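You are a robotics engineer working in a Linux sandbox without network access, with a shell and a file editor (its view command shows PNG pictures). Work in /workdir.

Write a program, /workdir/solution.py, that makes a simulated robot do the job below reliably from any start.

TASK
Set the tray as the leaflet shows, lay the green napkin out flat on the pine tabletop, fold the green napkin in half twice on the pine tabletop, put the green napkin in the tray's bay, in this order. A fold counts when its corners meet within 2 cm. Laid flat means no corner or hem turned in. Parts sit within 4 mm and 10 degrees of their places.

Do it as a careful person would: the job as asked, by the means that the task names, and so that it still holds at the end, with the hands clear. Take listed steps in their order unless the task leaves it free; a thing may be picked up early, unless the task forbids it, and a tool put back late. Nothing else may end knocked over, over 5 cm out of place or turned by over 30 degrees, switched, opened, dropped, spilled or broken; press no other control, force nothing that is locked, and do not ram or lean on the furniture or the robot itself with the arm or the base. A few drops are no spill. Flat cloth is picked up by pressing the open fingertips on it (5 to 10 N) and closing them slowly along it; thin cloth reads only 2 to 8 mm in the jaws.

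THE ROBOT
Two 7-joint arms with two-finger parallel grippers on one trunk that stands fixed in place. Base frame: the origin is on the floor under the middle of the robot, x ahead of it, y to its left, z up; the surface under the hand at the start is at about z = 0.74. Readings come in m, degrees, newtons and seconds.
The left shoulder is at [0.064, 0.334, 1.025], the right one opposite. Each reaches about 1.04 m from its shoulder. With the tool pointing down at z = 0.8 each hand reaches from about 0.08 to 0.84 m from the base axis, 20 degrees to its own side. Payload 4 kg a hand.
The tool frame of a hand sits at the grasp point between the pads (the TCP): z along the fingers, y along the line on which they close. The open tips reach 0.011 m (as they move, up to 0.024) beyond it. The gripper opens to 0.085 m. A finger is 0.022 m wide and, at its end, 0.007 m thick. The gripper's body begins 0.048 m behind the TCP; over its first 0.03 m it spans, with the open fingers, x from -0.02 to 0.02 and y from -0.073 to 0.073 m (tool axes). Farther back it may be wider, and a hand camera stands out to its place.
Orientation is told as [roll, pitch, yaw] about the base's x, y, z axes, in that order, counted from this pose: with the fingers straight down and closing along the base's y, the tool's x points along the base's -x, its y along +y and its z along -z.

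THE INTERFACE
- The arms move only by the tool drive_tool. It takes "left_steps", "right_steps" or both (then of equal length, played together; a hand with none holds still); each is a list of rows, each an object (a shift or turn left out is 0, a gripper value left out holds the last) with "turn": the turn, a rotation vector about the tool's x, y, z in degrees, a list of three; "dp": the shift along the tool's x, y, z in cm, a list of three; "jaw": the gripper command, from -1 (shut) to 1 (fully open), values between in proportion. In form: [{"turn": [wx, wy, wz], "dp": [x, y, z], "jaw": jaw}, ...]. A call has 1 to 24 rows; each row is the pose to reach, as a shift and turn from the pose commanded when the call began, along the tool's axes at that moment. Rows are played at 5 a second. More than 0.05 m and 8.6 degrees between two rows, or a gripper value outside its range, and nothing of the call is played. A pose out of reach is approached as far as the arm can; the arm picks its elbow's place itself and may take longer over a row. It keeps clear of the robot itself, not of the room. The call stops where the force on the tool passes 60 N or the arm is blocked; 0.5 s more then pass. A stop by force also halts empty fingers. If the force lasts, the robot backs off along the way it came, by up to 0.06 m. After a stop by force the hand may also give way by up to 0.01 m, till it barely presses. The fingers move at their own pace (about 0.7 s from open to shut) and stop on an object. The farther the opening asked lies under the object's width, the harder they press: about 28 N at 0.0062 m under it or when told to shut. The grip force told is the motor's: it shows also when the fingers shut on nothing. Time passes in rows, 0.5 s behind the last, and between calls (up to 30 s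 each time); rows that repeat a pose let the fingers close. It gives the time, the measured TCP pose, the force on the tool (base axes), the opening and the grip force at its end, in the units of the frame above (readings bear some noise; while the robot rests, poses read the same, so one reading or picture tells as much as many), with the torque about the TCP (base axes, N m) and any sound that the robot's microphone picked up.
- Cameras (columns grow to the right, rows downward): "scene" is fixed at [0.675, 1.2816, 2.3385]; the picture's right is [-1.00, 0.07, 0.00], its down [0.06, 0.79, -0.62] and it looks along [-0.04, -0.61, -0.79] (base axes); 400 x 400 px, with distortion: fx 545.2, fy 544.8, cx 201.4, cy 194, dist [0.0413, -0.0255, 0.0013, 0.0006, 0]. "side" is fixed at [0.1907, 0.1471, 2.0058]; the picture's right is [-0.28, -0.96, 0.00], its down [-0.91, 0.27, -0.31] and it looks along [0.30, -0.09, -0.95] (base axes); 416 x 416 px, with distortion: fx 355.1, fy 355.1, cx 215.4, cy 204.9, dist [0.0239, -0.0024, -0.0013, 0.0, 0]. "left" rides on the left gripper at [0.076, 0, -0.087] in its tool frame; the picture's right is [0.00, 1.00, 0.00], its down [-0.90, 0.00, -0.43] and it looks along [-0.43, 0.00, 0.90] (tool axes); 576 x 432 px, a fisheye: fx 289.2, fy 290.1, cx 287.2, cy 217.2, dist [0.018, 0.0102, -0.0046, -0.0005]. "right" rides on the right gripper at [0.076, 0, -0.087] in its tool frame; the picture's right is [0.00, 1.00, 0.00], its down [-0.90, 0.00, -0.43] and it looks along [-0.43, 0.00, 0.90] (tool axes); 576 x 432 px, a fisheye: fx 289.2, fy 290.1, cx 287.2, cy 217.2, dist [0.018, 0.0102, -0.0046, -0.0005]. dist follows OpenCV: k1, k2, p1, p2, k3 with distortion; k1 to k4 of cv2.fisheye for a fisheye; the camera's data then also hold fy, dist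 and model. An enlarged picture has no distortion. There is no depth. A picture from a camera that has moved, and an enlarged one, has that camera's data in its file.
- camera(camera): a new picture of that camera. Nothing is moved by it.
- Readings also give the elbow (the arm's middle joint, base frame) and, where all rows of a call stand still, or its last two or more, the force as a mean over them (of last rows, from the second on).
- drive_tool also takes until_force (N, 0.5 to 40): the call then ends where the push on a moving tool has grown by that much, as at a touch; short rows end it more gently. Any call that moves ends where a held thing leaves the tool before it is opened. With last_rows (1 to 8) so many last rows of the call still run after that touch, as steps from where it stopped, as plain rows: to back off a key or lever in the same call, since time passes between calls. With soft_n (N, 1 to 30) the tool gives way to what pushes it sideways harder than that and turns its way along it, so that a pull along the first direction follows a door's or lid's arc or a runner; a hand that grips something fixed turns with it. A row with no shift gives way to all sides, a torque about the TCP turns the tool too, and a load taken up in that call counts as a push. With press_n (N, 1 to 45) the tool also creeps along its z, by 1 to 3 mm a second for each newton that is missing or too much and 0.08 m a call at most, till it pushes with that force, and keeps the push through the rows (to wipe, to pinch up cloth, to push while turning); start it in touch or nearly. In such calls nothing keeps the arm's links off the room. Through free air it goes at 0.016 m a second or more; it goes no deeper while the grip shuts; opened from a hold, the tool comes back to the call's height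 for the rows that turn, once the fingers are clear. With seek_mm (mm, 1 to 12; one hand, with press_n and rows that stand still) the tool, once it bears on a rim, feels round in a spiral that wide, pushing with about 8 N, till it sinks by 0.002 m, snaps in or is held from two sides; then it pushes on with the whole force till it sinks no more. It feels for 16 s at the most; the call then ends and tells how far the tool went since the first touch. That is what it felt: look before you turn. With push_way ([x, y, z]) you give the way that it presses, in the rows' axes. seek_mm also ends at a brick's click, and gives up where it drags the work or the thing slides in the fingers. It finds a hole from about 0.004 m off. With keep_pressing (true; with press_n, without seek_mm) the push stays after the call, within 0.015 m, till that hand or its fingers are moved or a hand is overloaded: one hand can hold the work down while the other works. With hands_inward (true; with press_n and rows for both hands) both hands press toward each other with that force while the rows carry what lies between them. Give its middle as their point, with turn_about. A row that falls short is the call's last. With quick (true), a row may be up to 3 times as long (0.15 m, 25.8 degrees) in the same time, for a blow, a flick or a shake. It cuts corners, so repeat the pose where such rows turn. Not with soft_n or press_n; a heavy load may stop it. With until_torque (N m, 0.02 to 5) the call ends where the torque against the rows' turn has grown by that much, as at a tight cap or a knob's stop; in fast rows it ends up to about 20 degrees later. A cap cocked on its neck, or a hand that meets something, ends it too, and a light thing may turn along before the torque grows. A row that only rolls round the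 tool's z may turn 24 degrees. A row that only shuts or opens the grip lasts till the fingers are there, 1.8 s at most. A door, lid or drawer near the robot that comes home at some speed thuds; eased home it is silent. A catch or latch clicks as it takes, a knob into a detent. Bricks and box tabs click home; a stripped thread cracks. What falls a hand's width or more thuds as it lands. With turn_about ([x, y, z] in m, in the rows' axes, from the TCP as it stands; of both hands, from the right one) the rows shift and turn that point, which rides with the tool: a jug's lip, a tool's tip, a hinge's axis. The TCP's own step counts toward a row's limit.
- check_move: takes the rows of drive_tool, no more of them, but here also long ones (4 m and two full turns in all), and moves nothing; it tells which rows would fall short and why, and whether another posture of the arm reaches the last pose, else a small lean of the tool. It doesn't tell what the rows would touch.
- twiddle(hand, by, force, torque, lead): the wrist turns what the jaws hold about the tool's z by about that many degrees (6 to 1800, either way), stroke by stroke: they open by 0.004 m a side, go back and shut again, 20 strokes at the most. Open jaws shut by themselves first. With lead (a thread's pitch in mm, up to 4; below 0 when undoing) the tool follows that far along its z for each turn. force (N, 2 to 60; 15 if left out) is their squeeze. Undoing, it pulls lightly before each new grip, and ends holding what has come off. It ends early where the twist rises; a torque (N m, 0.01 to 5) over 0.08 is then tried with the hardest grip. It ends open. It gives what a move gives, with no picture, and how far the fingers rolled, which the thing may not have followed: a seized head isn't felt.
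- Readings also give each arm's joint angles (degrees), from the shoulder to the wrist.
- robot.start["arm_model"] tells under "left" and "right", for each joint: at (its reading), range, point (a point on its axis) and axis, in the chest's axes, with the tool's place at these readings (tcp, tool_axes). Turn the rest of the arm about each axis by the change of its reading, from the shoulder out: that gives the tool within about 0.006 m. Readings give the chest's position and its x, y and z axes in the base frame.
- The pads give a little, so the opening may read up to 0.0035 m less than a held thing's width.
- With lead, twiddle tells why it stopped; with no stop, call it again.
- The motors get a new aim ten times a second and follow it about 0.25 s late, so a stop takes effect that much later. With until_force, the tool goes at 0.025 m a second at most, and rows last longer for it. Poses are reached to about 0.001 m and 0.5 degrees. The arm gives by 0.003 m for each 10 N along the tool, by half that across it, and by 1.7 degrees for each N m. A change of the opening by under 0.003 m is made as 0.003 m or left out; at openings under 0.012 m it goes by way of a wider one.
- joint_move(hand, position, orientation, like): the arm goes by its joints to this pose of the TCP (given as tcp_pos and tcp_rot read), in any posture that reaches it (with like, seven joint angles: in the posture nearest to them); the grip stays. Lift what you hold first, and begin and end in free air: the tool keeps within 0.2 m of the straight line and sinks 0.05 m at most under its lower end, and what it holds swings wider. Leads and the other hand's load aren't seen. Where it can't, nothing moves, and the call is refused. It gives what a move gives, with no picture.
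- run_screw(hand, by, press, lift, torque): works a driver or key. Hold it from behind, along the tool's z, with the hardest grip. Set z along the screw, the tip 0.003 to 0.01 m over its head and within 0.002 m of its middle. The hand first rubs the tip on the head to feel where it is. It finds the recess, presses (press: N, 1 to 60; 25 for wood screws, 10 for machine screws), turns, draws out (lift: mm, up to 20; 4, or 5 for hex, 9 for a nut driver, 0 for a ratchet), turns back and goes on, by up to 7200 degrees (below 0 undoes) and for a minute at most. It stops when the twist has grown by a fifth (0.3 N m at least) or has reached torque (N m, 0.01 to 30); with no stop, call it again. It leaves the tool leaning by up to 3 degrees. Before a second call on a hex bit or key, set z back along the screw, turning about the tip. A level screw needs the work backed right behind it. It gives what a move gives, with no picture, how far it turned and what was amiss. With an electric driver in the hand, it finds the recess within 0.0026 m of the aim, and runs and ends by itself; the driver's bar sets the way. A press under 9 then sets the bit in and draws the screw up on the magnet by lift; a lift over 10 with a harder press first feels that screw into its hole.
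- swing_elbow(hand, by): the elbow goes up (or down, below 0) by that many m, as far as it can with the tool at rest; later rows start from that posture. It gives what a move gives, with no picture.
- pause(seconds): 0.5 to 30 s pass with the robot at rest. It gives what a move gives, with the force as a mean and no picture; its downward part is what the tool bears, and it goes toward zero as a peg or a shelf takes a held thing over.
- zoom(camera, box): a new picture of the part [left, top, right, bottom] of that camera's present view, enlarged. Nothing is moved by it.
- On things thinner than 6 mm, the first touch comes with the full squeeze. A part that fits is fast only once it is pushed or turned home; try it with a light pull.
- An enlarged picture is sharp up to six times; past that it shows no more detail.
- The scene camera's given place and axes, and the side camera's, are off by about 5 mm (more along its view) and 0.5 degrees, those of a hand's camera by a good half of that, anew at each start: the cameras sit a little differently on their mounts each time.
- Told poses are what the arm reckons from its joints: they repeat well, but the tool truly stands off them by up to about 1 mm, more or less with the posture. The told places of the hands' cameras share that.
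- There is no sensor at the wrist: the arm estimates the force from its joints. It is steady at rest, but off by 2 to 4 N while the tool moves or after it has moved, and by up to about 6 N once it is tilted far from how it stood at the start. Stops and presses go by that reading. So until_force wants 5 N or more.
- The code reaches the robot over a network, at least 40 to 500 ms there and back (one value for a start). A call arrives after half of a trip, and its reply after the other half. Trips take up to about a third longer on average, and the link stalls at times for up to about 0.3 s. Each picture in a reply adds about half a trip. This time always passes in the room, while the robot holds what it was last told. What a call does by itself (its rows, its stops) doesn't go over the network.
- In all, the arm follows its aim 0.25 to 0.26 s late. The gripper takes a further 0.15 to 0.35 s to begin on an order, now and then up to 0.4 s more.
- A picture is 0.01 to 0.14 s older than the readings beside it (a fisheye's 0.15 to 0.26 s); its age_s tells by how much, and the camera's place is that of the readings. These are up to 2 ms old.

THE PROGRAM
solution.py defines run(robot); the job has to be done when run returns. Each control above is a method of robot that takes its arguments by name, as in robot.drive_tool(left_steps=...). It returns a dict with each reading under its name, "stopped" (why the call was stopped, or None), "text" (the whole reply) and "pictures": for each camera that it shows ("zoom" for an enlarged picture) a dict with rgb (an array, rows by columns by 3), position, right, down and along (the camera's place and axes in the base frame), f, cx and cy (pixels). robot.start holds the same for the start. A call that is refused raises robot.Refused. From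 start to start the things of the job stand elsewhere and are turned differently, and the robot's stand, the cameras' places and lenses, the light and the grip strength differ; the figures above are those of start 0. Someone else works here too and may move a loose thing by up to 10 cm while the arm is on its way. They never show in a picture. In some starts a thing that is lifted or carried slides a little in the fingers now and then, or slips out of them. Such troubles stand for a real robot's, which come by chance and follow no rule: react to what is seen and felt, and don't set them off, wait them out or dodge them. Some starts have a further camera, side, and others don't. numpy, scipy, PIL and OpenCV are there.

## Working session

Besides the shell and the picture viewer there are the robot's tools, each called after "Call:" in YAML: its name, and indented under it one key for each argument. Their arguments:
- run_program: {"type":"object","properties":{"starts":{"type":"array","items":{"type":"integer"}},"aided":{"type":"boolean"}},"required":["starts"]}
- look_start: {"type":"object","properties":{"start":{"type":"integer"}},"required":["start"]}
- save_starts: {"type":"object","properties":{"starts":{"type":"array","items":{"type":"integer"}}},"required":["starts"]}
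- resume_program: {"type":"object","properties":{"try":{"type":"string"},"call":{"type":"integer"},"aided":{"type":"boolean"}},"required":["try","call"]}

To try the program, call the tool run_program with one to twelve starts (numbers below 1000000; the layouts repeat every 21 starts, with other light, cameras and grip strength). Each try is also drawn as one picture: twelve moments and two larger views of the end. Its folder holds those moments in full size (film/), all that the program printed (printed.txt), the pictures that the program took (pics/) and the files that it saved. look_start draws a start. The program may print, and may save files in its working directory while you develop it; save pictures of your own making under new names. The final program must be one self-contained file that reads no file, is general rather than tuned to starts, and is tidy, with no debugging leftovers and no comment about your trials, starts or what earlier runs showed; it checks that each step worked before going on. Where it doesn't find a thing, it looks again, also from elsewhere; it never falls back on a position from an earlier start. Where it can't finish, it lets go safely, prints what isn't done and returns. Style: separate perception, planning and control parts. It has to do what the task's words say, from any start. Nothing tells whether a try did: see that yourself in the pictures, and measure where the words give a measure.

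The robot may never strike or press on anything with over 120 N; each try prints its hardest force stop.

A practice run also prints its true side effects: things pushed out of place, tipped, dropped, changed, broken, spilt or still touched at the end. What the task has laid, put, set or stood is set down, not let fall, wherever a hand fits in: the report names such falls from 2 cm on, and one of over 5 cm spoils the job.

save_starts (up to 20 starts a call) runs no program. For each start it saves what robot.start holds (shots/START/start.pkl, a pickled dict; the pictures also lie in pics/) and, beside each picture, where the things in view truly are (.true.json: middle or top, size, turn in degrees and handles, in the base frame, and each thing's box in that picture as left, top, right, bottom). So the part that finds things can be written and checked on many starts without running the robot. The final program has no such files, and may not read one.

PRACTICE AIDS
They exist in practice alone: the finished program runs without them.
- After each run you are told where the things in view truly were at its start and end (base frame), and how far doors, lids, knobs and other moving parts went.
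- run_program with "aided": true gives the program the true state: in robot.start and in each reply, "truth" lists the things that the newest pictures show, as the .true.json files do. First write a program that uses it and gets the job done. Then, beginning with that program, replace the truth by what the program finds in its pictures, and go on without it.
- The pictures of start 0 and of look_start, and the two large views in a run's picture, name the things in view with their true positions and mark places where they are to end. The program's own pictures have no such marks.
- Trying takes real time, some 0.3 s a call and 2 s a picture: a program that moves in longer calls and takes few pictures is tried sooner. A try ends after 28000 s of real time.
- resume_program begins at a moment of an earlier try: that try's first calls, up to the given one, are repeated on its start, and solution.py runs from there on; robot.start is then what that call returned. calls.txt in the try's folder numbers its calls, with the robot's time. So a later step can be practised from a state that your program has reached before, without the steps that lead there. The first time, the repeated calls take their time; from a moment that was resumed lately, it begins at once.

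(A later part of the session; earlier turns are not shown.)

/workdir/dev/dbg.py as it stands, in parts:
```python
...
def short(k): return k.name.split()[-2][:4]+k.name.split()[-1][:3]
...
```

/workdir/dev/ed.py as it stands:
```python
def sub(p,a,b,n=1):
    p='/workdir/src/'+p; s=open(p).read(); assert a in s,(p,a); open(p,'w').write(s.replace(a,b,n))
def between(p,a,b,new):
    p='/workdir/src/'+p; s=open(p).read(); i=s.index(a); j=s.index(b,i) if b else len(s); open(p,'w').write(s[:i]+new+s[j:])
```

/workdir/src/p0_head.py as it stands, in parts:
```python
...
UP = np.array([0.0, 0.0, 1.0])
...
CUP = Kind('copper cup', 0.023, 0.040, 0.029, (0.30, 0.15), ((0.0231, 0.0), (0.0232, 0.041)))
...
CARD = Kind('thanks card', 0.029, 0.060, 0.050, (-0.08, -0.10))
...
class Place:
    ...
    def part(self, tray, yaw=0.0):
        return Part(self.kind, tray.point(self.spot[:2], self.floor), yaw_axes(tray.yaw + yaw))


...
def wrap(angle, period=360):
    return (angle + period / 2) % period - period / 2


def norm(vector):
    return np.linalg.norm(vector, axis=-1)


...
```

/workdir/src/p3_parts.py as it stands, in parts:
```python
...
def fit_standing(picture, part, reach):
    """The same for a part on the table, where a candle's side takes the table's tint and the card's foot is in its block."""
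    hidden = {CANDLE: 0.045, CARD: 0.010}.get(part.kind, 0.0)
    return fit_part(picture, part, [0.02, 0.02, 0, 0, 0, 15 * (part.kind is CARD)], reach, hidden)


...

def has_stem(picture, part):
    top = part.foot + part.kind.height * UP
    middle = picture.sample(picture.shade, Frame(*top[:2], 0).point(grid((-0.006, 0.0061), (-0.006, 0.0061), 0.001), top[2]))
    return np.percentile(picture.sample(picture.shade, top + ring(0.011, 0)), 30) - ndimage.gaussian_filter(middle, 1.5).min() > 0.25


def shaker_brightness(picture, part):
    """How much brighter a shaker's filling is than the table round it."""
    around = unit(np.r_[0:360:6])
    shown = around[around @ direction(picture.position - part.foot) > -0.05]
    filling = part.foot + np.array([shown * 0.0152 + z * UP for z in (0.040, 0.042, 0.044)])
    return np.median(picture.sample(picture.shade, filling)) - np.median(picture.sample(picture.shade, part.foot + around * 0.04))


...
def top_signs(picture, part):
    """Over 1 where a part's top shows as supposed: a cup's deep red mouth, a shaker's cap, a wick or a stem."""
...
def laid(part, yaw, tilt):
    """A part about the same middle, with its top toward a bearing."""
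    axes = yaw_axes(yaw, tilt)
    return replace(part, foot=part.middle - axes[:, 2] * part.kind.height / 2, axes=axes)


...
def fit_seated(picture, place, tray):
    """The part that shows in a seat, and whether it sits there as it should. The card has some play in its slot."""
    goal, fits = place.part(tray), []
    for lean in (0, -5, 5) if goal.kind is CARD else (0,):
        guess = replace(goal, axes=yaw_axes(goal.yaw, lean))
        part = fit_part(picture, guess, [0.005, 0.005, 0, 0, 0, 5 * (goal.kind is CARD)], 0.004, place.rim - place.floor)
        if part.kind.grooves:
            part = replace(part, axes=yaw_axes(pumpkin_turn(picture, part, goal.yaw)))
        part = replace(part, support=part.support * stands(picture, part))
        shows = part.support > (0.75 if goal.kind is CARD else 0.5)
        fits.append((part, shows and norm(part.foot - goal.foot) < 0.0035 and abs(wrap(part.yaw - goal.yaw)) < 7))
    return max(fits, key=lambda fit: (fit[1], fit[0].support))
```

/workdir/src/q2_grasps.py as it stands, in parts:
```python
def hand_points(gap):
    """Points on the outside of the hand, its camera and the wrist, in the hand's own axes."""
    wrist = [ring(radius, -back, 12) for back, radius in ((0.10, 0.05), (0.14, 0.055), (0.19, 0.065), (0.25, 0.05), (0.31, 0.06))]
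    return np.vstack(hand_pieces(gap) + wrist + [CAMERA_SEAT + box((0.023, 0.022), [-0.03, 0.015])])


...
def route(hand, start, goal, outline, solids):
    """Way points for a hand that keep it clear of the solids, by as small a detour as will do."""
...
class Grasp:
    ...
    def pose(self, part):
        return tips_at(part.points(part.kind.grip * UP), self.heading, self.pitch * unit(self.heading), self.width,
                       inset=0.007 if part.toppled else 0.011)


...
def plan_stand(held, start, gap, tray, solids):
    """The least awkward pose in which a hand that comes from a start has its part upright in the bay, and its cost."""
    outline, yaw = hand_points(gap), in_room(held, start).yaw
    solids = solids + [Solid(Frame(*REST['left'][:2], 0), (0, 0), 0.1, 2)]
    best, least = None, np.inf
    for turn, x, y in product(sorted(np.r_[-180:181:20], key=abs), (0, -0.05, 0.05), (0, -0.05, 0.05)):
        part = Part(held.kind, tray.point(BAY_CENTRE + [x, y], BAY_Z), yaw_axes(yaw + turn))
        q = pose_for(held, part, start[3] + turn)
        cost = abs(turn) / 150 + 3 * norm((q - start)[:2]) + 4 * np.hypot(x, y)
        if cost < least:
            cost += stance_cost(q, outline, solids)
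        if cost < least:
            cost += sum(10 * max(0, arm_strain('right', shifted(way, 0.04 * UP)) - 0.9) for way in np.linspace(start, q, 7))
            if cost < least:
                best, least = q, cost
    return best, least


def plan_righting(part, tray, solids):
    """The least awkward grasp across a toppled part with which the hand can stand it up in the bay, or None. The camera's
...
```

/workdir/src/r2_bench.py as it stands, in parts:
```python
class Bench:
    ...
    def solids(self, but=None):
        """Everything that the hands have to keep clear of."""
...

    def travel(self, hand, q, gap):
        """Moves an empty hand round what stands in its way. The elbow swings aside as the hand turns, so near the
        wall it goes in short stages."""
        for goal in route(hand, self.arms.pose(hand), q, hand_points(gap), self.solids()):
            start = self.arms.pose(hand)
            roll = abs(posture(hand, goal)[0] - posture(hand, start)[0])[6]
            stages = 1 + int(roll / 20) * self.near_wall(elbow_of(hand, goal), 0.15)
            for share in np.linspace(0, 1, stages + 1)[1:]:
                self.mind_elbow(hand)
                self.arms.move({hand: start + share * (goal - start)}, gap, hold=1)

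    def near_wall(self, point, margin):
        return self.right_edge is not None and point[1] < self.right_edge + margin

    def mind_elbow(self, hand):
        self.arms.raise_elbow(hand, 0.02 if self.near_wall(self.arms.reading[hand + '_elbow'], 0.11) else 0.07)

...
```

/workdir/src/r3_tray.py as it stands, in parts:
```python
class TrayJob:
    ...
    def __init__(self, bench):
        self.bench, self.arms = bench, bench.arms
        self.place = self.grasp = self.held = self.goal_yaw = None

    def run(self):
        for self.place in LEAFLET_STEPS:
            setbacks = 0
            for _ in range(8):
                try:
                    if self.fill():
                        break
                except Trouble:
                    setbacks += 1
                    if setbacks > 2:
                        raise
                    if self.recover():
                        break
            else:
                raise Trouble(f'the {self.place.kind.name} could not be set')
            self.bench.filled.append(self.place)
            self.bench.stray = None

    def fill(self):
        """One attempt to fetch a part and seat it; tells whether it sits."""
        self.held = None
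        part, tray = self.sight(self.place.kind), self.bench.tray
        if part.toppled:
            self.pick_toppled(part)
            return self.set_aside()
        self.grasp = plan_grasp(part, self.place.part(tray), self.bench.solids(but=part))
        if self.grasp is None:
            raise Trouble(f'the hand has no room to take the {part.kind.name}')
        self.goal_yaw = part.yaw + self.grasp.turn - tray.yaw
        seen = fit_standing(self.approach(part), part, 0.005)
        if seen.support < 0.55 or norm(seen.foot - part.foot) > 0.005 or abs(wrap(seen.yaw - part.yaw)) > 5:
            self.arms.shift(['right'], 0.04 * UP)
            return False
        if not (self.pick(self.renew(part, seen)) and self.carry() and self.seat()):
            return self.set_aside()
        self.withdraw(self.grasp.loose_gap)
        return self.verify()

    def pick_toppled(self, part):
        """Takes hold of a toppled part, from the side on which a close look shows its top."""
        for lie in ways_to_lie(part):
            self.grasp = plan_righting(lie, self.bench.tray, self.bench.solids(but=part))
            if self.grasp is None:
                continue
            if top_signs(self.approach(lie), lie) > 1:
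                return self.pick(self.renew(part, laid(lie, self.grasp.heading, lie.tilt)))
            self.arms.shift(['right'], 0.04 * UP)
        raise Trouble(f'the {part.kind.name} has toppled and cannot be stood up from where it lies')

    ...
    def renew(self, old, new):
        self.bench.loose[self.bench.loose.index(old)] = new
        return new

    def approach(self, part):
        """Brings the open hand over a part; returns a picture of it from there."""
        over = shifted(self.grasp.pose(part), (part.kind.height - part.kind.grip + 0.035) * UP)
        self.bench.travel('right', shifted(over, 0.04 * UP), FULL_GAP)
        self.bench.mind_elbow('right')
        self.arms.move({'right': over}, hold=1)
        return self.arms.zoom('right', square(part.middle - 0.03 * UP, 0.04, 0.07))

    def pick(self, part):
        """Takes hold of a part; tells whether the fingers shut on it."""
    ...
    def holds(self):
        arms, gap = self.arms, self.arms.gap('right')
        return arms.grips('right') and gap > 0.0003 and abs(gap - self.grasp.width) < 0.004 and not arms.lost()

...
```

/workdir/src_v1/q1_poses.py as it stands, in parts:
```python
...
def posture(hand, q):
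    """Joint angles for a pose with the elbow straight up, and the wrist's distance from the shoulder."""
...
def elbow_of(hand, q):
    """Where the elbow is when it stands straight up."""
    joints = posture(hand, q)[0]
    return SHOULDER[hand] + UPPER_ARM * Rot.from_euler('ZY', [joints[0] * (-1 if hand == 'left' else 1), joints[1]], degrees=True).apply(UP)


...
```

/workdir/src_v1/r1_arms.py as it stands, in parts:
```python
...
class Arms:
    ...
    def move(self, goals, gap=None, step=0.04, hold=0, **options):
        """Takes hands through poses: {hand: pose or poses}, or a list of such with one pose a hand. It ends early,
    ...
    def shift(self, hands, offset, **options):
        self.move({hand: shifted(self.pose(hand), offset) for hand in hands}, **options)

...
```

```bash
cd /workdir; cat src/q3_folds.py src/r4_napkin.py src/p4_napkin.py
```

```text
# The napkin is moved about under pressing fingertips. To be lifted, its near hem is slid just over the table's
# edge, where the fingers take it by its faces; they then turn it upright and lay it over.

PAIR_GAP, SINGLE_GAP, HEM_GAP = 0.06, 0.075, 0.04
SIDE = {'left': 1, 'right': -1}
HEM_INSET = 0.02


def press_pose(point, heading, gap, lean=(0.0, 0.0)):
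    """The pose that has the open fingertips just touching the napkin."""
    q = tips_at(np.r_[point[:2], NAPKIN_Z], heading, lean, gap)
    return shifted(q, abs(tool_axes(q)[2]) @ [0.009, 0.005, 0] * UP)


def pair_poses(frame, spot, spacing, tilt, swing):
    """Both hands on the napkin, to the left and right of a spot on it. The right wrist leans toward its shoulder."""
    stances = {'left': (frame.yaw + 90, 5), 'right': (frame.yaw - 90 - swing, tilt)}
    return {hand: press_pose(frame.point(np.add(spot, (0, SIDE[hand] * spacing / 2)), 0), heading, PAIR_GAP, lean * unit(heading))
            for hand, (heading, lean) in stances.items()}


def plan_drag(frames, ahead, solids):
    """Poses in which both hands take the open napkin through some places, pressing as far apart as there is room for."""
    outline = hand_points(PAIR_GAP)
    best, least = None, np.inf
    for back, narrower, tilt, swing in product((0, 0.03, 0.06, 0.10), (0, 0.04, 0.08), (20, 27, 33), (0, 30)):
        cost = 6 * (back + narrower) + (tilt + swing) / 200
        if cost < least:
            way = [pair_poses(frame, (ahead - back, narrower / 2), 0.24 - narrower, tilt, swing) for frame in frames]
            strain = max(arm_strain(hand, shifted(q, rise * UP)) for pair in way for hand, q in pair.items() for rise in (0, 0.05))
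            room = min(clearance('right', pair['right'], outline, solids) for pair in way)
            cost += strain / 4 + 10 * max(0, strain - 0.9) + 200 * max(0, 0.008 - room)
            if cost < least:
                best, least = way, cost
    return best


def hem_grips(corners, near_edge, spacing=None):
    """Where the fingertips take the hem: one hand by each corner, or both by the left one, where the layers lie higher."""
    left = np.array([near_edge - 0.0025, corners['left'][1] - HEM_INSET, TABLE_Z])
    if spacing is None:
        return {'left': left, 'right': np.array([left[0], corners['right'][1] + HEM_INSET, TABLE_Z])}
    return {'left': left + 0.0005 * UP, 'right': left + [0, -spacing, 0.004]}


def hem_pose(hand, point, near_edge, turned=0.0, gap=0.0):
    """The pose that has the fingertips on the hem: across it as it lies (turned = 0), or holding it upright (1)."""
    side, slant = SIDE[hand], (56 if near_edge < 0.29 else 50)
    lying = np.r_[side * (90 - slant), 50 * unit(180 - side * slant)[:2]]
    angles = lying + turned * (np.array([side * 90, 0, side * 37]) - lying)
    return tips_at(point, angles[0], angles[1:], gap)


def hem_approach(grips, near_edge):
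    """Poses that bring the hands from above to just short of their grips, and last the poses at the grips."""
    return [{hand: hem_pose(hand, grip + [-back, -aside * (hand == 'right'), rise], near_edge, gap=0.02) for hand, grip in grips.items()}
            for back, aside, rise in ((0.01, 0.10, 0.16), (0.02, 0, 0.05), (0.032, 0, 0), (0, 0, 0))]


def hem_poses(point, spacing, near_edge, turned=1.0, skew=0.0):
    """Both hands holding the hem, to the left and right of a point."""
    return {hand: hem_pose(hand, point + side * np.array([skew, spacing / 2, 0]), near_edge, turned) for hand, side in SIDE.items()}


def fold_arc(y, spacing, near_edge):
    """Poses that lift the hem until it is turned over and bring it most of the way to the far hem."""
    return [hem_poses(np.array([near_edge + ahead, y, NAPKIN_Z + rise]), spacing, near_edge, turned) for ahead, rise, turned in (
        (0, 0.025, 0), (0.01, 0.10, 0.4), (0.02, 0.19, 0.7), (0.04, 0.18, 0.85), (0.08, 0.13, 1), (0.15, 0.075, 1), (0.18, 0.045, 1))]


def mirrored(grip, held_corner, lower_corner):
    """Where a point near a held corner belongs once the fold is made."""
    return lower_corner + (grip - held_corner) * [-1, 1, 0]


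def first_landing(targets, y, spacing, near_edge):
    """Where the hands let go of the first fold, given where their grips belong. The hem falls forward as it is
    released, and it cannot be shifted sideways without being skewed, so the two errors are shared."""
    middle, skew = (targets['left'] + targets['right']) / 2, (targets['left'] - targets['right'])[0] / 2
    share = (skew - (middle[1] - y)) / 2 + 0.0005
    return hem_poses(np.array([middle[0] - 0.0145, y - share - 0.002, TABLE_Z + 0.013]), spacing, near_edge, skew=0.9 * share - 0.0021)


def second_landing(targets, y, spacing, near_edge):
    """The same for the second fold, where all corners lie by the left hand."""
    return hem_poses(np.r_[targets['left'][:2] + [-0.0115, 0.006 - spacing / 2], TABLE_Z + 0.017], spacing, near_edge)


def straight_wrist(hand, point, heading):
    """The pose that has the fingertips at a point and the hand in line with the forearm."""
    home, lower = SHOULDER[hand] - point, FOREARM + HAND_LENGTH + tip_length(0)
    rise = np.arcsin(home[2] / norm(home)) + np.arccos((home @ home + lower ** 2 - UPPER_ARM ** 2) / (2 * norm(home) * lower))
    return tips_at(point, heading, (90 - np.degrees(rise)) * unit(bearing(home)))


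def bay_way(y, spacing, near_edge, tray):
    """Poses that carry the folded napkin, hanging, over the far side of the bay, and poses that lay it down from there.
    The right wrist passes through straight as it rises; passing beside that, it would be wound half a turn."""
    def over_bay(ahead, rise):
        return hem_poses(tray.point(BAY_CENTRE + [ahead, 0.009], TABLE_Z + rise), spacing, near_edge)

    lift = [hem_poses(np.array([near_edge + ahead, y, TABLE_Z + rise]), spacing, near_edge, turned)
            for ahead, rise, turned in ((0, 0.028, 0), (0.04, 0.10, 0.4), (0.16, 0.21, 1))]
    lift[1]['right'] = straight_wrist('right', np.array([near_edge + 0.04, y - spacing / 2, TABLE_Z + 0.10]), lift[1]['right'][3])
    carry = [over_bay(0.015, 0.21), over_bay(0.098, 0.21), over_bay(0.098, 0.175)]
    return lift + carry, [over_bay(0.098 - 0.156 * k, 0.165 - 0.141 * k ** 1.25) for k in np.linspace(0, 1, 9)]


class NapkinJob:
    """Lays the napkin flat, folds it twice and puts it into the bay."""

    def __init__(self, bench):
        self.bench, self.arms = bench, bench.arms
        self.sheet = self.corners = self.grips = None

    @property
    def edge(self):
        return self.bench.near_edge

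    def lay_flat(self):
        """Draws the napkin square onto a free part of the table, until all of it lies there flat.
        Cloth wrinkles ahead of the hands and is drawn smooth behind them, so they press near the hem that leads."""
        tray = self.bench.tray
        y = max(0.35 if self.edge < 0.34 else 0.30, tray.y + 0.42)
        self.survey(self.sheet.frame if self.sheet else Frame(self.edge + 0.19, tray.y + 0.36, 0), OPEN)
        for _ in range(6):
            now = self.sheet.frame
            on_table = self.sheet.outline[:, 0].min() > self.edge + 0.003
            if on_table and self.sheet.is_flat(OPEN) and abs(now.yaw) < 3 and abs(now.y - y) < 0.02:
                return
            forward = not on_table or now.x < self.edge + 0.2
            goal = Frame(self.edge + (0.21 if forward else 0.185), y, 0)
            clear = Frame(max(now.x, goal.x), now.y + np.clip(goal.y - now.y, -0.02, 0.06), now.yaw)
            self.drag([now, clear, goal], np.clip(3 * (goal.x - now.x), -0.08, 0.08))
            self.survey(goal, OPEN)
        raise Trouble('the napkin does not lie flat')

    def first_fold(self):
        for _ in range(4):
            self.bring_to_edge(OPEN, 0.0135)
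            if self.take_hem(None, HEM_GAP) and self.fold(0.006, first_landing):
                return self.check_fold(HALVED[::-1])
            self.lay_flat()
        raise Trouble('the hands could not keep hold of the hem')

    def second_fold(self):
        """Turns the halved napkin so that its open side is on the left, and folds its near end over."""
        edge, now = self.edge, self.sheet.frame
        y = np.interp(edge, [0.27, 0.42], [0.42, 0.35])
        pivot = max(y - 0.08, self.bench.tray.y + 0.325)
        self.slide(now, [Frame(edge + 0.17, pivot, now.yaw), Frame(edge + 0.21, pivot, 30), Frame(edge + 0.22, pivot + 0.01, 60),
                         Frame(edge + 0.22, pivot + 0.025, 90), Frame(edge + 0.21, y, 90)], -90)
        self.survey(Frame(edge + 0.21, y, 0), HALVED)
        for _ in range(4):
            self.bring_to_edge(HALVED, 0.0165)
            if self.take_hem(0.125, HEM_GAP) and self.fold(0.002, second_landing):
                return self.check_fold(QUARTERED)
            self.survey(self.sheet.frame, HALVED)
        raise Trouble('the hands could not keep hold of the hem')

    def put_in_bay(self):
        """Turns the folded napkin so that its corners are near and left, takes it there and lays it into the bay."""
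        now = self.sheet.frame
        turned = Frame(self.edge + 0.15, now.y, 90)
        self.slide(now, [replace(turned, yaw=now.yaw), turned], -45)
        self.survey(replace(turned, yaw=0), QUARTERED)
        self.look_at_tray()
        for _ in range(4):
            self.bring_to_edge(QUARTERED, 0.017)
            if self.take_hem(0.10, HEM_GAP + 0.01):
                carry, lay = bay_way(self.grips['left'][1] - 0.05, 0.10, self.edge, self.bench.tray)
                self.arms.move(carry, 0.0, step=0.025, hold=3)
                self.arms.move(lay, 0.0, step=0.016, hold=1)
                self.release(0.022)
                return self.check_bay()
            self.survey(self.sheet.frame, QUARTERED)
        raise Trouble('the hands could not take the folded napkin')

    def stand_by(self):
        """Takes the right hand out of the left one's way."""
        now, aside = self.arms.pose('right'), pose([self.edge + 0.15, -0.10, 0.97], -60, (0, -15))
        if norm((now - aside)[:3]) > 0.01:
            if now[2] < 0.9:
                self.arms.shift(['right'], (0.92 - now[2]) * UP)
            self.arms.reseat('right', aside)
            self.arms.wait(['right'], 1, FULL_GAP)

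    def survey(self, guess, size):
        """Looks at the napkin from above, again from elsewhere if it is not where or what it should be."""
        self.stand_by()
        self.sheet, height = None, 0.12 + max(size)
        for turn in (0, 90, -90, 0):
            middle = guess.point((0, 0), NAPKIN_Z)
            self.bench.view('left', guess.point(box(size / 2 + 0.01, [0]), TABLE_Z), height)
            sheet = find_napkin(self.arms.look('left'), middle, max(size) / 2 + 0.18, self.edge)
            if sheet and abs(2 * sheet.half - size).max() < 0.035 and norm(sheet.middle - middle) < 0.06:
                self.sheet = sheet
                return
            guess = sheet.frame if sheet else Frame(*(middle + 0.2 * unit(turn))[:2], 0)
            height += 0.03
        raise Trouble('the napkin does not show in the shape that it should have')

    def press_along(self, way, gap):
        """Presses the open fingertips on the napkin at the first poses and takes it along through the others."""
        def raised(rise):
            return {hand: shifted(q, rise * UP) for hand, q in way[0].items()}

        arms = self.arms
        arms.move([raised(0.12), raised(0.05), raised(0.002)], gap)
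        arms.wait(way[0], 3, press_n=6)
        level = [{hand: shifted(q, (arms.pose(hand) - q)[2] * UP) for hand, q in poses.items()} for poses in way[1:]]
        arms.move(level, gap, step=0.018, press_n=6)
        arms.shift(way[0], 0.05 * UP, gap=gap)

    def drag(self, frames, ahead):
        """Takes the open napkin through some places under both hands."""
        self.press_along(plan_drag(frames, ahead, self.bench.solids()), PAIR_GAP)

    def slide(self, start, frames, heading, spot=(0, 0)):
        """Takes the folded napkin through some places under the left hand."""
        self.press_along([{'left': press_pose(frame.point(spot, 0), frame.yaw + heading, SINGLE_GAP)} for frame in [start] + frames], SINGLE_GAP)

    def bring_to_edge(self, size, overhang):
        """Slides the napkin until its near hem stands over the table's edge."""
        for leeway in (0.004, 0.004, 0.004, 0.005, 0.006, 0.007):
            left, right = (self.sheet.corner(-1, side) for side in (1, -1))
            excess = self.edge - overhang - np.array([left[0], right[0]])
            if abs(excess[0]) < leeway and abs(excess[1]) < leeway + 0.003 * (size is not OPEN):
                return
            hem = Frame(*(left + right)[:2] / 2, bearing(left - right) - 90)
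            goal = Frame(self.edge - overhang, hem.y, 0)
            if size is OPEN:
                self.drag([hem, goal], 0.13)
            else:
                self.slide(hem, [replace(hem, yaw=0), goal], 0, (min(0.11, size[0] * 0.45), 0))
            self.survey(replace(goal, x=goal.x + size[0] / 2), size)
        raise Trouble("the napkin could not be brought to the table's edge")

    def holds(self):
        return all(self.arms.grips(hand) and self.arms.gap(hand) > 0.0005 for hand in HANDS)

    def take_hem(self, spacing, gap):
        """Shuts both hands on the hem where it stands over the edge. They back off again if a close look does not show
        its corners there, or if either hand misses it."""
        arms = self.arms
        expected = {hand: self.sheet.corner(-1, SIDE[hand]) for hand in (HANDS[:1] if spacing else HANDS)}
        approach = hem_approach(hem_grips(expected, self.edge, spacing), self.edge)[:-1]
        arms.move({'left': approach[0]['left']}, gap)
        arms.reseat('right', approach[0]['right'])
        arms.move(approach[1:], gap, step=0.03, hold=1)
        self.corners = {hand: self.close_look(hand, corner, -1, 0.015) for hand, corner in expected.items()}
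        if all(corner is not None for corner in self.corners.values()):
            self.grips = hem_grips(self.corners, self.edge, spacing)
            arms.move(hem_approach(self.grips, self.edge)[-2:], gap, step=0.012, hold=1)
            arms.shut(HANDS)
            if self.holds():
                return True
        self.back_off(approach, gap)
        return False

    def back_off(self, approach, gap):
        self.arms.wait(HANDS, 3, gap)
        self.arms.move(approach[::-1], gap, step=0.025)

    def close_look(self, hand, guess, ahead, leeway):
        """The napkin's near or far corner on a hand's side, as that hand's camera shows it close to a guess; or None."""
        sheet = find_napkin(self.arms.look(hand), np.r_[guess[:2], NAPKIN_Z], 0.09, self.edge)
        if sheet and abs(sheet.frame.yaw) < 15 and norm((sheet.corner(ahead, SIDE[hand]) - guess)[:2]) < leeway:
            return sheet.corner(ahead, SIDE[hand])
        return None

    def fold(self, stretch, landing):
        """Lays the held hem over onto the far one; tells whether the hands had hold of it all the way."""
        grips = self.grips
        y, spacing = (grips['left'][1] + grips['right'][1]) / 2, grips['left'][1] - grips['right'][1] + stretch
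        arc = fold_arc(y, spacing, self.edge)
        self.arms.move(arc, 0.0, step=0.02, hold=1)
        if not self.holds():
            self.arms.move(arc[-2::-1], 0.0, step=0.02)
            self.back_off(hem_approach(grips, self.edge)[:-1], HEM_GAP)
            return False
        targets = {hand: mirrored(grips[hand], corner, self.far_corner(hand, corner[1])) for hand, corner in self.corners.items()}
        self.arms.move(landing(targets, y, spacing, self.edge), 0.0, step=0.01, hold=1)
        self.release(0.018)
        return True

    def far_corner(self, hand, y):
        for _ in range(3):
            corner = self.close_look(hand, np.array([self.edge + 0.245, y, NAPKIN_Z]), 1, 0.05)
            if corner is not None:
                return corner
            self.arms.shift(HANDS, [-0.015, 0, 0.01], gap=0.0, step=0.01, hold=1)
        raise Trouble("the napkin's far corner does not show")

    def release(self, gap):
        """Opens the fingers a little and draws them off the hem."""
        arms = self.arms
        arms.wait(HANDS, 4, gap)
        arms.move({hand: shifted(arms.pose(hand), -0.036 * tool_axes(arms.pose(hand))[:, 2]) for hand in HANDS}, gap, step=0.012)
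        arms.shift(HANDS, [-0.02, 0, 0.08], gap=gap, hold=1)

    def check_fold(self, size):
        self.survey(Frame(self.edge + 0.16, self.sheet.frame.y, 0), size)
        if self.sheet.mismatch(size) > 0.025:
            raise Trouble("the napkin's corners do not meet")

    def look_at_tray(self):
        self.bench.view('right', self.bench.tray.point(box(TRAY_HALF, [0]), TRAY_TOP), 0.33)
        picture = self.arms.look('right')
        if not self.bench.check_tray(picture):
            picture = self.bench.locate_tray()
        self.stand_by()
        return picture

    def check_bay(self):
        self.arms.shift(HANDS, 0.06 * UP)
        self.arms.move({'left': REST['left']}, FULL_GAP)
        self.stand_by()
        picture, tray = self.look_at_tray(), self.bench.tray
        self.sheet = find_napkin(picture, tray.point(BAY_CENTRE, BAY_Z + 0.008), 0.2, 9)
        if not self.sheet or (abs(tray.local(self.sheet.outline) - BAY_CENTRE) > BAY_HALF + 0.005).any():
            raise Trouble('the napkin does not lie within the bay')


@dataclass(frozen=True, eq=False)
class Sheet:
    """The napkin as it lies: a rectangle and the points seen on its outline."""
    frame: Frame
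    half: np.ndarray
    outline: np.ndarray

    @property
    def middle(self):
        return self.frame.point((0, 0), TABLE_Z)

    def corner(self, ahead, left):
        """A corner, where the last stretches of its two sides meet."""
        inward = self.half - self.frame.local(self.outline) * [ahead, left]
        ends = [inward[(abs(inward[:, k]) < 0.015) & (abs(inward[:, 1 - k] - 0.04) < 0.03), k] for k in (0, 1)]
        return self.frame.point((self.half - [np.percentile(end, 20) if len(end) > 20 else 0 for end in ends]) * [ahead, left], TABLE_Z)

    def ragged(self):
        """How far the outline strays from the rectangle, as it does at a corner or hem that is turned in."""
        return abs((abs(self.frame.local(self.outline)) - self.half).max(1)).max()

    def is_flat(self, size):
        """Whether it has its full size and all its corners."""
        tips = [norm(self.outline - self.corner(*signs)[:2]).min() for signs in product((-1, 1), repeat=2)]
        return abs(2 * self.half - size).max() < 0.024 and self.ragged() < 0.028 and max(tips) < 0.014

    def mismatch(self, size):
        """About how far the corners of a fold along x are apart. Its longer layer exceeds the size by half of that."""
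        return norm(np.maximum(2 * self.half - size, 0) * [2, 1])


def napkin_cover(picture, cells, cell, near_edge):
    """Which cells the napkin covers and which are in view. Its green checks tell it from everything else, and its
    cream ones from the tabletop round it. Beyond the table's edge, what is grey, dark or glaring is left out."""
    def nearby(values, mask):
        return cv2.blur(values * mask, (81, 81)) / (cv2.blur(np.float32(mask), (81, 81)) + 1e-3)

    seen = picture.sees(cells)
    tint, shade, glare, pale = (picture.sample(image, cells) for image in (picture.tint, picture.shade, picture.glare, picture.tinged(CREAM_TINT)))
    green = tint @ GREENNESS * seen
    checks = ndimage.binary_opening((green > 0.12) & (tint[..., 0] < -0.1) & (tint[..., 1] > -0.15), iterations=2)
    close_by = ndimage.distance_transform_edt(~checks) * cell < 1.6 * CHECK_SIDE
    on_table = seen & (cells[..., 0] > near_edge + 0.004)
    cream = on_table & (pale > 0.5 + 0.7 * nearby(np.clip(pale, 0, 0.8), on_table & ~close_by))
    clothlike = (tint[..., 1] > -0.19) & (shade > nearby(shade, checks & on_table) - 0.35) & (glare < 0.3)
    cover = ndimage.binary_opening(close_by & (cream | ((green > 0.06) & (on_table | clothlike))), iterations=2)
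    cover = cv2.morphologyEx(np.uint8(cover), cv2.MORPH_CLOSE, cv2.getStructuringElement(cv2.MORPH_ELLIPSE, (33, 33)))
    patches, count = ndimage.label(cover)
    sizes = np.bincount(patches[checks], minlength=count + 1)
    return ndimage.binary_fill_holes((patches == sizes.argmax()) & (patches > 0)), seen


def find_napkin(picture, centre, half, near_edge):
    """The napkin, or as much of it as lies within a level square; or None."""
    cell = 0.001
    cells = Frame(*centre[:2], 0).point(grid((-half, half), (-half, half), cell), centre[2])
    cover, seen = napkin_cover(picture, cells, cell, near_edge)
    if cover.sum() * cell ** 2 < 0.004:
        return None
    rim = cover & ~ndimage.binary_erosion(cover)
    outline = cells[rim & ndimage.binary_erosion(seen, iterations=5)][:, :2]
    if len(outline) < 100:
        return None

    def sides(turn):
        """For each side of a rectangle so turned, its distance from the centre and how many points lie on it."""
        reaches = (outline - centre[:2]) @ unit(turn + np.r_[0:360:90])[:, :2].T
        bins = np.arange(-1.5 * half, 1.5 * half, cell)
        counts = ndimage.gaussian_filter1d(np.array([np.histogram(reach, bins)[0] for reach in reaches.T], float), 2)
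        counts *= bins[1:] > reaches.max(0)[:, None] - 0.04
        return bins[counts.argmax(1)] + cell, counts.max(1)

    turn = max(np.r_[-45:45:1.5], key=lambda turn: sides(turn)[1].sum())
    turn = max(turn + np.r_[-1.5:1.6:0.25], key=lambda turn: sides(turn)[1].sum())
    reach = sides(turn)[0]
    frame = Frame(*Frame(*centre[:2], turn).point((reach[:2] - reach[2:]) / 2, 0)[:2], turn)
    return Sheet(frame, (reach[:2] + reach[2:]) / 2, outline)
```

```bash
cd /workdir/dev; cat > e60.py <<'EOF'
from ed import *
between('p3_parts.py','def has_stem(','def shaker_brightness(','')
sub('p3_parts.py',"shows = part.support > (0.75 if goal.kind is CARD else 0.5)","shows = part.support > (0.75 if goal.kind in (CARD, CUP) else 0.5)")
sub('r3_tray.py',"""            self.grasp = plan_righting(lie, self.bench.tray, self.bench.solids(but=part))
            if self.grasp is None:
                continue
            if top_signs(self.approach(lie), lie) > 1:
                return self.pick(self.renew(part, laid(lie, self.grasp.heading, lie.tilt)))
""","""            level = laid(lie, lie.yaw, min(lie.tilt, 95))
            self.grasp = plan_righting(level, self.bench.tray, self.bench.solids(but=part))
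            if self.grasp is None:
                continue
            if top_signs(self.approach(level), lie) > 1 or lie.tilt > 115:
                return self.pick(self.renew(part, laid(level, self.grasp.heading, level.tilt)))
""")
sub('r3_tray.py','''"""Takes hold of a toppled part, from the side on which a close look shows its top."""''','''"""Takes hold of a toppled part, from the side on which a close look shows its top. One that rests on its top is
        taken as if it lay level, and so is stood up in two goes."""''')
sub('r3_tray.py',"""        seen = fit_standing(self.approach(part), part, 0.005)
        if seen.support < 0.55 or norm(seen.foot - part.foot) > 0.005 or abs(wrap(seen.yaw - part.yaw)) > 5:
            self.arms.shift(['right'], 0.04 * UP)
            return False
""","""        seen = self.confirm(part)
        if seen is None:
            self.arms.shift(['right'], 0.04 * UP)
            return False
""")
sub('r3_tray.py',"""    def pick_toppled(self, part):""",'''    def confirm(self, part):
        """The part as it shows from just over it, or None if it seems to have been moved. That view may be poor, so a part
        that was doubted and has been sighted again in the same place is taken to be there."""
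        seen = fit_standing(self.approach(part), part, 0.005)
        if seen.support > 0.55 and norm(seen.foot - part.foot) < 0.005 and abs(wrap(seen.yaw - part.yaw)) < 5:
            return seen
        doubted, self.doubted = self.doubted, part
        return part if doubted and norm(doubted.foot - part.foot) < 0.003 else None

    def pick_toppled(self, part):''')
sub('r3_tray.py',"self.place = self.grasp = self.held = self.goal_yaw = None","self.place = self.grasp = self.held = self.goal_yaw = self.doubted = None")
sub('r3_tray.py',"for _ in range(8):","for _ in range(10):")
sub('r3_tray.py',"""        if self.holds():
            arms.move({'right': way[1:]}, step=0.02, hold=1)
""","""        for stage in np.array_split(way[1:], min(bench.stages('right', goal), len(way) - 1)):
            if self.holds():
                arms.move({'right': stage}, step=0.02, hold=1)
            if self.holds():
                bench.mind_elbow('right')
""")
between('r2_bench.py','    def travel(self','    def near_wall(','''    def travel(self, hand, q, gap):
        """Moves an empty hand round what stands in its way."""
        for goal in route(hand, self.arms.pose(hand), q, hand_points(gap), self.solids()):
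            for stage in np.linspace(self.arms.pose(hand), goal, self.stages(hand, goal) + 1)[1:]:
                self.mind_elbow(hand)
                self.arms.move({hand: stage}, gap, hold=1)

    def stages(self, hand, goal):
        """In how many stages a hand goes to a goal. The elbow swings aside as the hand turns, so near the wall they are short."""
        roll = abs(posture(hand, goal)[0] - posture(hand, self.arms.pose(hand))[0])[6]
        return 1 + int(roll / 20) * self.near_wall(elbow_of(hand, goal), 0.15)

''')
sub('q2_grasps.py',"cost = abs(turn) / 150 + 3 * norm((q - start)[:2]) + 4 * np.hypot(x, y)","cost = abs(turn) / 150 + max(0, q[3]) / 250 + 3 * norm((q - start)[:2]) + 4 * np.hypot(x, y)")
EOF
python e60.py; cd ..; cat dev/ed.py; cat dev/dbg.py; cat dev/cl.py; cat dev/errs.py; cat dev/sum.sh; cat dev/drops.py
```

```text
def sub(p,a,b,n=1):
    p='/workdir/src/'+p; s=open(p).read(); assert a in s,(p,a); open(p,'w').write(s.replace(a,b,n))
def between(p,a,b,new):
    p='/workdir/src/'+p; s=open(p).read(); i=s.index(a); j=s.index(b,i) if b else len(s); open(p,'w').write(s[:i]+new+s[j:])

# ---------------- development harness ----------------
import pickle, os, re, traceback, time
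np.set_printoptions(precision=4, suppress=True, linewidth=200, legacy='1.25')
LOG = open('log.txt', 'a')
def log(*a): LOG.write(' '.join(str(x) for x in a)+'\n'); LOG.flush()
def mm(a, k=0): return np.round(np.array(a)*1000, k).tolist() if k else np.round(np.array(a)*1000).astype(int).tolist()
def startno():
    m = re.search(r'start(\d+)', os.getcwd()); return int(m.group(1)) if m else -1
class Spy:
    def __init__(s, robot): s.r = robot; s.tag = ''; s.truth = robot.start.get('truth', []); s.start = robot.start; s.Refused = robot.Refused; s.last = robot.start; s.f = open('rec.pk', 'wb'); s.n = 0; s.k = -1; s.arms = None; s.ymin = 0
    def __getattr__(s, name):
        def call(**kw):
            s.n += 1
            try: r = getattr(s.r, name)(**kw)
            except s.Refused as e: log('  REFUSED', s.n, s.tag, name, str(e)[:150]); raise
            if name in ('camera', 'zoom'):
                s.truth = r.get('truth', []); pic = dict(next(iter(r['pictures'].values()))); pic['rgb'] = cv2.imencode('.png', pic['rgb'])[1]; s.k += 1
                pickle.dump(dict(tag=s.tag, cam=kw['camera'], pic=pic, truth=s.truth, n=s.n, st={k: v for k, v in s.last.items() if k not in ('pictures', 'truth')},
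                                 mount={h: (c.mount.copy(), c.table_tint) for h, c in s.arms.camera.items()}), s.f); s.f.flush()
            else:
                s.last = r
                if r.get('stopped') and not kw.get('until_force') and not kw.get('press_n'): log('  stop', s.n, s.tag, r['stopped'][:70], *([np.round(r[h+'_joint angles']) for h in HANDS]+[r[h+'_elbow'] for h in HANDS]+[r[h+'_tcp_pos'] for h in HANDS] if 'held' not in r['stopped'] else []))
                s.ymin = min(s.ymin, r['right_elbow'][1])
                if name == 'swing_elbow': note('E%d' % (1000*norm(r[kw['hand']+'_elbow']-elbow_of(kw['hand'], s.arms.pose(kw['hand'])))))
            return r
        return call
    def things(s, name): return [o for o in s.truth if o['name'] == name]
def short(k): return k.name.split()[-2][:4]+k.name.split()[-1][:3]
def hook(cls, name, after=None, before=None, tag=None):
    f = getattr(cls, name)
    def g(self, *a, **k):
        old = SPY.tag
        if tag: SPY.tag = tag(self, *a) if callable(tag) else tag
        b = before(self, *a) if before else None
        r = f(self, *a, **k)
        if after:
            try: after(self, r, b, *a)
            except Exception: log('hook', name, traceback.format_exc()[-200:])
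        SPY.tag = old
        return r
    setattr(cls, name, g)
def tdiff(part):
    os_ = SPY.things(part.kind.name)
    if not os_: return None
    o = min(os_, key=lambda o: norm(np.array(o['centre'][:2])-part.foot[:2]))
    return mm(part.middle-o['centre'] if part.toppled else part.foot-np.r_[o['centre'][:2], o['foot_top_z'][0]])+([round(wrap(part.yaw-o['yaw']-90))] if part.kind is CARD or part.kind.grooves else [])+(['tilt', o['tilt']] if o['tilt'] > 2 else [])
LINE = []
def note(*a): LINE.append(' '.join(str(x) for x in a))
def flush(): log(*LINE); LINE.clear()
tj = lambda t: (lambda s, *a: t+' '+short(s.place.kind))
hook(Bench, 'get_bearings', lambda s, r, b: log('start', startno(), 'tray', mm([s.tray.x, s.tray.y]), round(s.tray.yaw, 1), 'leaf', mm(s.tray.local([s.leaflet.x, s.leaflet.y])), 'edges', mm([s.near_edge-s.tray.x, s.right_edge-s.tray.y]), *[mm(c.mount) for c in s.arms.camera.values()]), tag='cal')
hook(Bench, 'search', lambda s, r, b: SPY.k > b and note('search%d' % (SPY.k-b), ','.join(short(p.kind)[:5]+'%d' % (p.support*10) for p in s.loose)), lambda s: SPY.k, tag='search')
hook(Bench, 'check_tray', lambda s, r, b, p: note('T', mm(s.tray.point((.13, 0), 0)-b.point((.13, 0), 0), 1)[:2], round(s.tray.yaw, 1)) if r else note('NOTRAY'), lambda s, p: s.tray)
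hook(TrayJob, 'fill', lambda s, r, b: (note('OK' if r else 'FAIL', 't%d' % SPY.last['time'], 'n%d' % SPY.n), flush()), lambda s: note(short(s.place.kind), 'k%d' % (SPY.k+1)))
hook(TrayJob, 'sight', lambda s, r, b, k: note('look', round(r.support, 2), *(['LYING az%d t%d' % (r.yaw, r.tilt)] if r.toppled else []), tdiff(r)), tag=tj('look'))
hook(TrayJob, 'approach', lambda s, r, b, p: note('g%d/%d/%d' % (s.grasp.heading, s.grasp.pitch, s.grasp.turn), 'top%.1f' % top_signs(r, p) if p.toppled else '' if fit_standing(r, p, .005).support > .55 else 'MOVED'), tag=tj('pre'))
_ps = plan_stand
hook(TrayJob, 'transport', lambda s, r, b, g: abs(s.grasp.pitch)+20 < norm(g[4:]) and note('stand h%d' % g[3], np.round(SPY.last['right_joint angles']).astype(int).tolist(), mm(s.arms.pose('right')[:3]-g[:3])), tag=tj('carry'))
hook(TrayJob, 'pick', lambda s, r, b, p: note('gap', s.arms.gap('right'), '' if r else 'MISS '+s.arms.stopped()[:60]), tag=tj('pick'))
hook(TrayJob, 'aim', lambda s, r, b, l: note('aim', mm(s.carried().foot-b.foot, 1)[:2], round(s.carried().yaw-b.yaw, 1), round(s.held.support, 2), tdiff(s.carried())), lambda s, l: s.carried(), tag=tj('aim'))
hook(TrayJob, 'touch', lambda s, r, b, *a: note('z%.1f' % (1000*(s.carried().foot[2]-s.place.floor))))
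hook(TrayJob, 'verify', lambda s, r, b: note('set', tdiff(s.place.part(s.bench.tray))), tag=tj('set'))
_fs = fit_seated
def fit_seated(picture, place, tray):
    p, ok = _fs(picture, place, tray); note('seen', round(p.support, 2), mm(p.foot-place.part(tray).foot)[:2], round(wrap(p.yaw-tray.yaw))); return p, ok
_ai = Arms.__init__
def _init(self, robot): _ai(self, robot); SPY.arms = self
Arms.__init__ = _init
_run = run
def print(*a): flush(); log('PRINT', *a)
def run(robot):
    global SPY
    SPY = Spy(robot)
    try: _run(SPY)
    except Exception: flush(); log(traceback.format_exc()[-600:])
    log('end t', SPY.last['time'], 'cpu', round(time.process_time()), 'elbow y', SPY.ymin)
def _lost(s):
    if s.held is None: return
    old = SPY.tag; SPY.tag = 'lost'; k = s.place.kind; b = s.carried().foot; O = [s.bench.tray.x, s.bench.tray.y, TABLE_Z]
    T = [o for o in SPY.r.camera(camera='scene').get('truth', []) if o['name'] == k.name]; SPY.n += 1; SPY.tag = old
    note('LOST at', mm(b-O), 'gap', s.arms.gap('right'), [(mm(np.array(o['centre'])-O), o['tilt']) for o in T])
hook(TrayJob, 'recover', None, _lost, tag=tj('lost'))
_lr = low_route
def low_route(start, goal, outline, held, solids, edges):
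    t = time.process_time(); w = _lr(start, goal, outline, held, solids, edges); z = np.array([in_room(held, q).foot[2] for q in w])-TABLE_Z
    note('h%d/%d/%d' % (z[0]*1000, z.mean()*1000, z.max()*1000)); return w
_T = Trouble.__init__
def _ti(s, *a): note('TROUBLE', *a); _T(s, *a)
Trouble.__init__ = _ti
def dump(bench, **k):
    a = bench.arms; kinds = lambda p: (p.kind.name, p.foot, p.axes, p.support)
    fr = lambda f: f and (f.x, f.y, f.yaw)
    pickle.dump(dict(frames=[fr(f) for f in (bench.tray, bench.leaflet, bench.card_block)], edges=(bench.near_edge, bench.right_edge), loose=[kinds(p) for p in bench.loose], filled=len(bench.filled),
                     cams={h: (c.mount, c.table_tint) for h, c in a.camera.items()}, heading=a.heading, **k), open('state_%d.pk' % SPY.n, 'wb'))
hook(TrayJob, 'fill', None, lambda s: dump(s.bench))

# ---- cloth harness ----
def tnap():
    o = SPY.things('green napkin'); return np.array(o[0]['own_corners']) if o else None
def spread(C): return mm(max(norm(a-b) for a in C for b in C))
def peek(s, tag):
    old = SPY.tag; SPY.tag = tag; s.arms.look('left'); SPY.tag = old; return tnap()
def _surv(s, r, b, *a):
    h = s.sheet; C = tnap(); O = np.array([s.edge, 0, NAPKIN_Z])
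    note('| S', mm([h.frame.x-s.edge, h.frame.y]), round(h.frame.yaw, 1), mm(2*h.half), 'rag', mm(h.ragged()), 'ov', mm([s.edge-h.corner(-1, k)[0] for k in (1, -1)]))
hook(NapkinJob, 'survey', _surv, tag='survey')
hook(NapkinJob, 'take_hem', lambda s, r, b, *a: note('hem', mm([s.arms.gap(h) for h in HANDS], 1), '' if r else 'MISS'), tag='hem')
def _far(s, r, b, hand, guess, ahead, leeway):
    C = tnap()
    if r is None: note('NOCORNER')
    else: note('cnr', mm(r[0]-s.edge), *[str(mm((r-c)[:2])).replace(' ', '') for c in (C if C is not None else []) if norm(c-r) < 0.03 and (C[:, 1].max()-C[:, 1].min() > 0.2)])
hook(NapkinJob, 'close_look', _far, tag=lambda s, h, g, a, l: 'near' if a > 0 else 'hem')
for nm in ('lay_flat', 'first_fold', 'second_fold', 'put_in_bay'):
    def _aft(s, r, b, nm=nm):
        C = tnap()
        if C is not None:
            if nm == 'first_fold': note('ERR1', mm(C[3]-C[0]), mm(C[2]-C[1]))
            if nm == 'second_fold': note('ERR2', spread(C), mm((C-C.mean(0))[:, :2]))
            if nm == 'put_in_bay': note('END', spread(C), mm((C-C.mean(0))[:, :2]), mm(s.bench.tray.local(s.sheet.middle)-BAY_CENTRE), mm(2*s.sheet.half), SPY.things('green napkin')[0].get('top_z'))
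        note('t%d' % SPY.last['time'], 'n%d' % SPY.n); flush()
    hook(NapkinJob, nm, _aft, lambda s, nm=nm: note(nm, 'k%d' % (SPY.k+1)), tag=nm)
for nm in ('lay_flat', 'first_fold', 'second_fold', 'put_in_bay'):
    hook(NapkinJob, nm, None, lambda s, nm=nm: dump(s.bench, step=nm, sheet=s.sheet and ((s.sheet.frame.x, s.sheet.frame.y, s.sheet.frame.yaw), s.sheet.half, s.sheet.outline)))
hook(NapkinJob, 'release', None, lambda s, g: note('J', *np.round(SPY.last['right_joint angles']).astype(int)[[2, 4, 5]]))
_fl = first_landing
def first_landing(targets, y, spacing, near_edge):
    note('FL dy', mm((targets['left'][1]+targets['right'][1])/2-y, 1), 'sk', mm((targets['left']-targets['right'])[0]/2, 1), 'dw', mm((targets['left']-targets['right'])[1]-spacing, 1)); return _fl(targets, y, spacing, near_edge)
import glob,re,sys,numpy as np
A=[];B=[];E=[]
for g in sys.argv[1:]:
  for d in sorted(glob.glob('/workdir/runs/'+g+'_*')):
    t=open(d+'/log.txt').read()
    m1=re.search(r'ERR1 (\[.*?\]) (\[.*?\])',t); m2=re.search(r'ERR2 (\d+) (\[\[.*?\]\])',t); m3=re.search(r'END (\d+) (\[\[.*?\]\])',t)
    if not m1: continue
    row=[d.split('/')[-1].replace('_start',' '),'L%d'%(int(d.split('start')[1])%21),eval(m1[1])[:2],eval(m1[2])[:2]]; E.append(row[2]+row[3])
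    for m,L in((m2,A),(m3,B)):
        if m: C=np.array(eval(m[2]))[:,:2]; C=(C-C[2])[[1,0,3]]; L.append(C); row+=['|',m[1],*C.tolist()]
    print(' '.join(str(x).replace(', ',',') for x in row))
f=lambda a: str(np.round(a,1).tolist()).replace(', ',',')
for n,L in(('E1',E),('F2 C1,C0,C3',A),('END',B)):
    if L: print(n,f(np.mean(L,0)),'sd',f(np.std(L,0)))
#!/bin/bash
# sum.sh NNN : short summary of a batch
cd /workdir; for d in runs/$1_*; do f=$d/log.txt
echo "${d#runs/} L$(( ${d##*start} % 21 )) ok$(grep -c ' OK t' $f) $(grep -ho 'ERR1 [^t]*' $f | sed 's/, /,/g')$(grep -ho 'ERR2 [0-9]*' $f) $(grep -ho 'END [0-9]*' $f) S$(grep -o '| S' $f | wc -l) $(grep -h '^end' $f | cut -d' ' -f3)"
grep -h -o -E "^[a-z]+ k[0-9]+.*(MOVED|MISS|LOST).*|NOCORNER|NOTRAY|PRINT.*|.*Error.*|REFUSED.*|stop .*" $f | grep -v 'held thing left the tool; the comm$' | grep -v 'held thing left the tool; the comman$' | sed -E 's/ (search|look) .* g-?[0-9]+\// g../; s/, /,/g' | cut -c1-${2:-170} | sed 's/^/     /'
done

# ---- lets parts topple on their way, to practise the recovery ----
RNG = np.random.default_rng(startno()); DROPPED = set(); _carry = TrayJob.carry
WHICH = set(RNG.permutation([0, 1, 2, 3, 5, 6, 5, 6, 7, 8])[:6])
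def _drop(s):
    b, a, k, n = s.bench, s.arms, s.place.kind, len(s.bench.filled)
    if n in DROPPED or n not in WHICH: return _carry(s)
    DROPPED.add(n); q0 = a.pose('right'); src = b.tray.local(q0[:3]); solids = b.solids()
    for i in range(4000):
        if i % 400 == 0: az = RNG.uniform(-180, 180)
        loc = src+(np.array(s.place.spot[:2])-src)*RNG.uniform(0, 1)+RNG.uniform(-.05, .05, 2); z = floor_at(loc, k); z = TRAY_TOP if z == SEAT_Z else z
        sign = RNG.choice([-1, 1]); h = wrap(az+(sign < 0)*180); tilt = sign*(RNG.uniform(62, 68) if k is CUP else RNG.uniform(40, 50))
        q = pose(b.tray.point(loc, z), h, (s.grasp.pitch+tilt)*unit(h)); q[2] += z+.01-in_room(s.held, q).points(hull_of(k))[:, 2].min(); hull = in_room(s.held, q).points(hull_of(k))
        if max(arm_strain('right', shifted(q, r*UP)) for r in (0, .1)) < .9 and clearance('right', q, hand_points(s.grasp.open_gap), solids) > .01 and min(o.distance(hull).min() for o in solids[5:]) > .02 and min(o.distance(hull).min() for o in solids) > .004: break
    else: note('nospot'); return _carry(s)
    a.shift(['right'], .11*UP); a.move({'right': [np.r_[(a.pose('right')[:2]+q[:2])/2, .92, a.pose('right')[3:]], np.r_[q[:2], .92, q[3:]], q]}, step=.03, hold=1)
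    a.wait(['right'], 4, s.grasp.open_gap); a.shift(['right'], .1*UP, gap=s.grasp.open_gap); a.wait(['right'], 3, 0.0); note('DROP az%d' % az)
    return False
TrayJob.carry = _drop
_tr = TrayJob.run
def _only(s): _tr(s); raise Trouble('tray done')
TrayJob.run = _only
```

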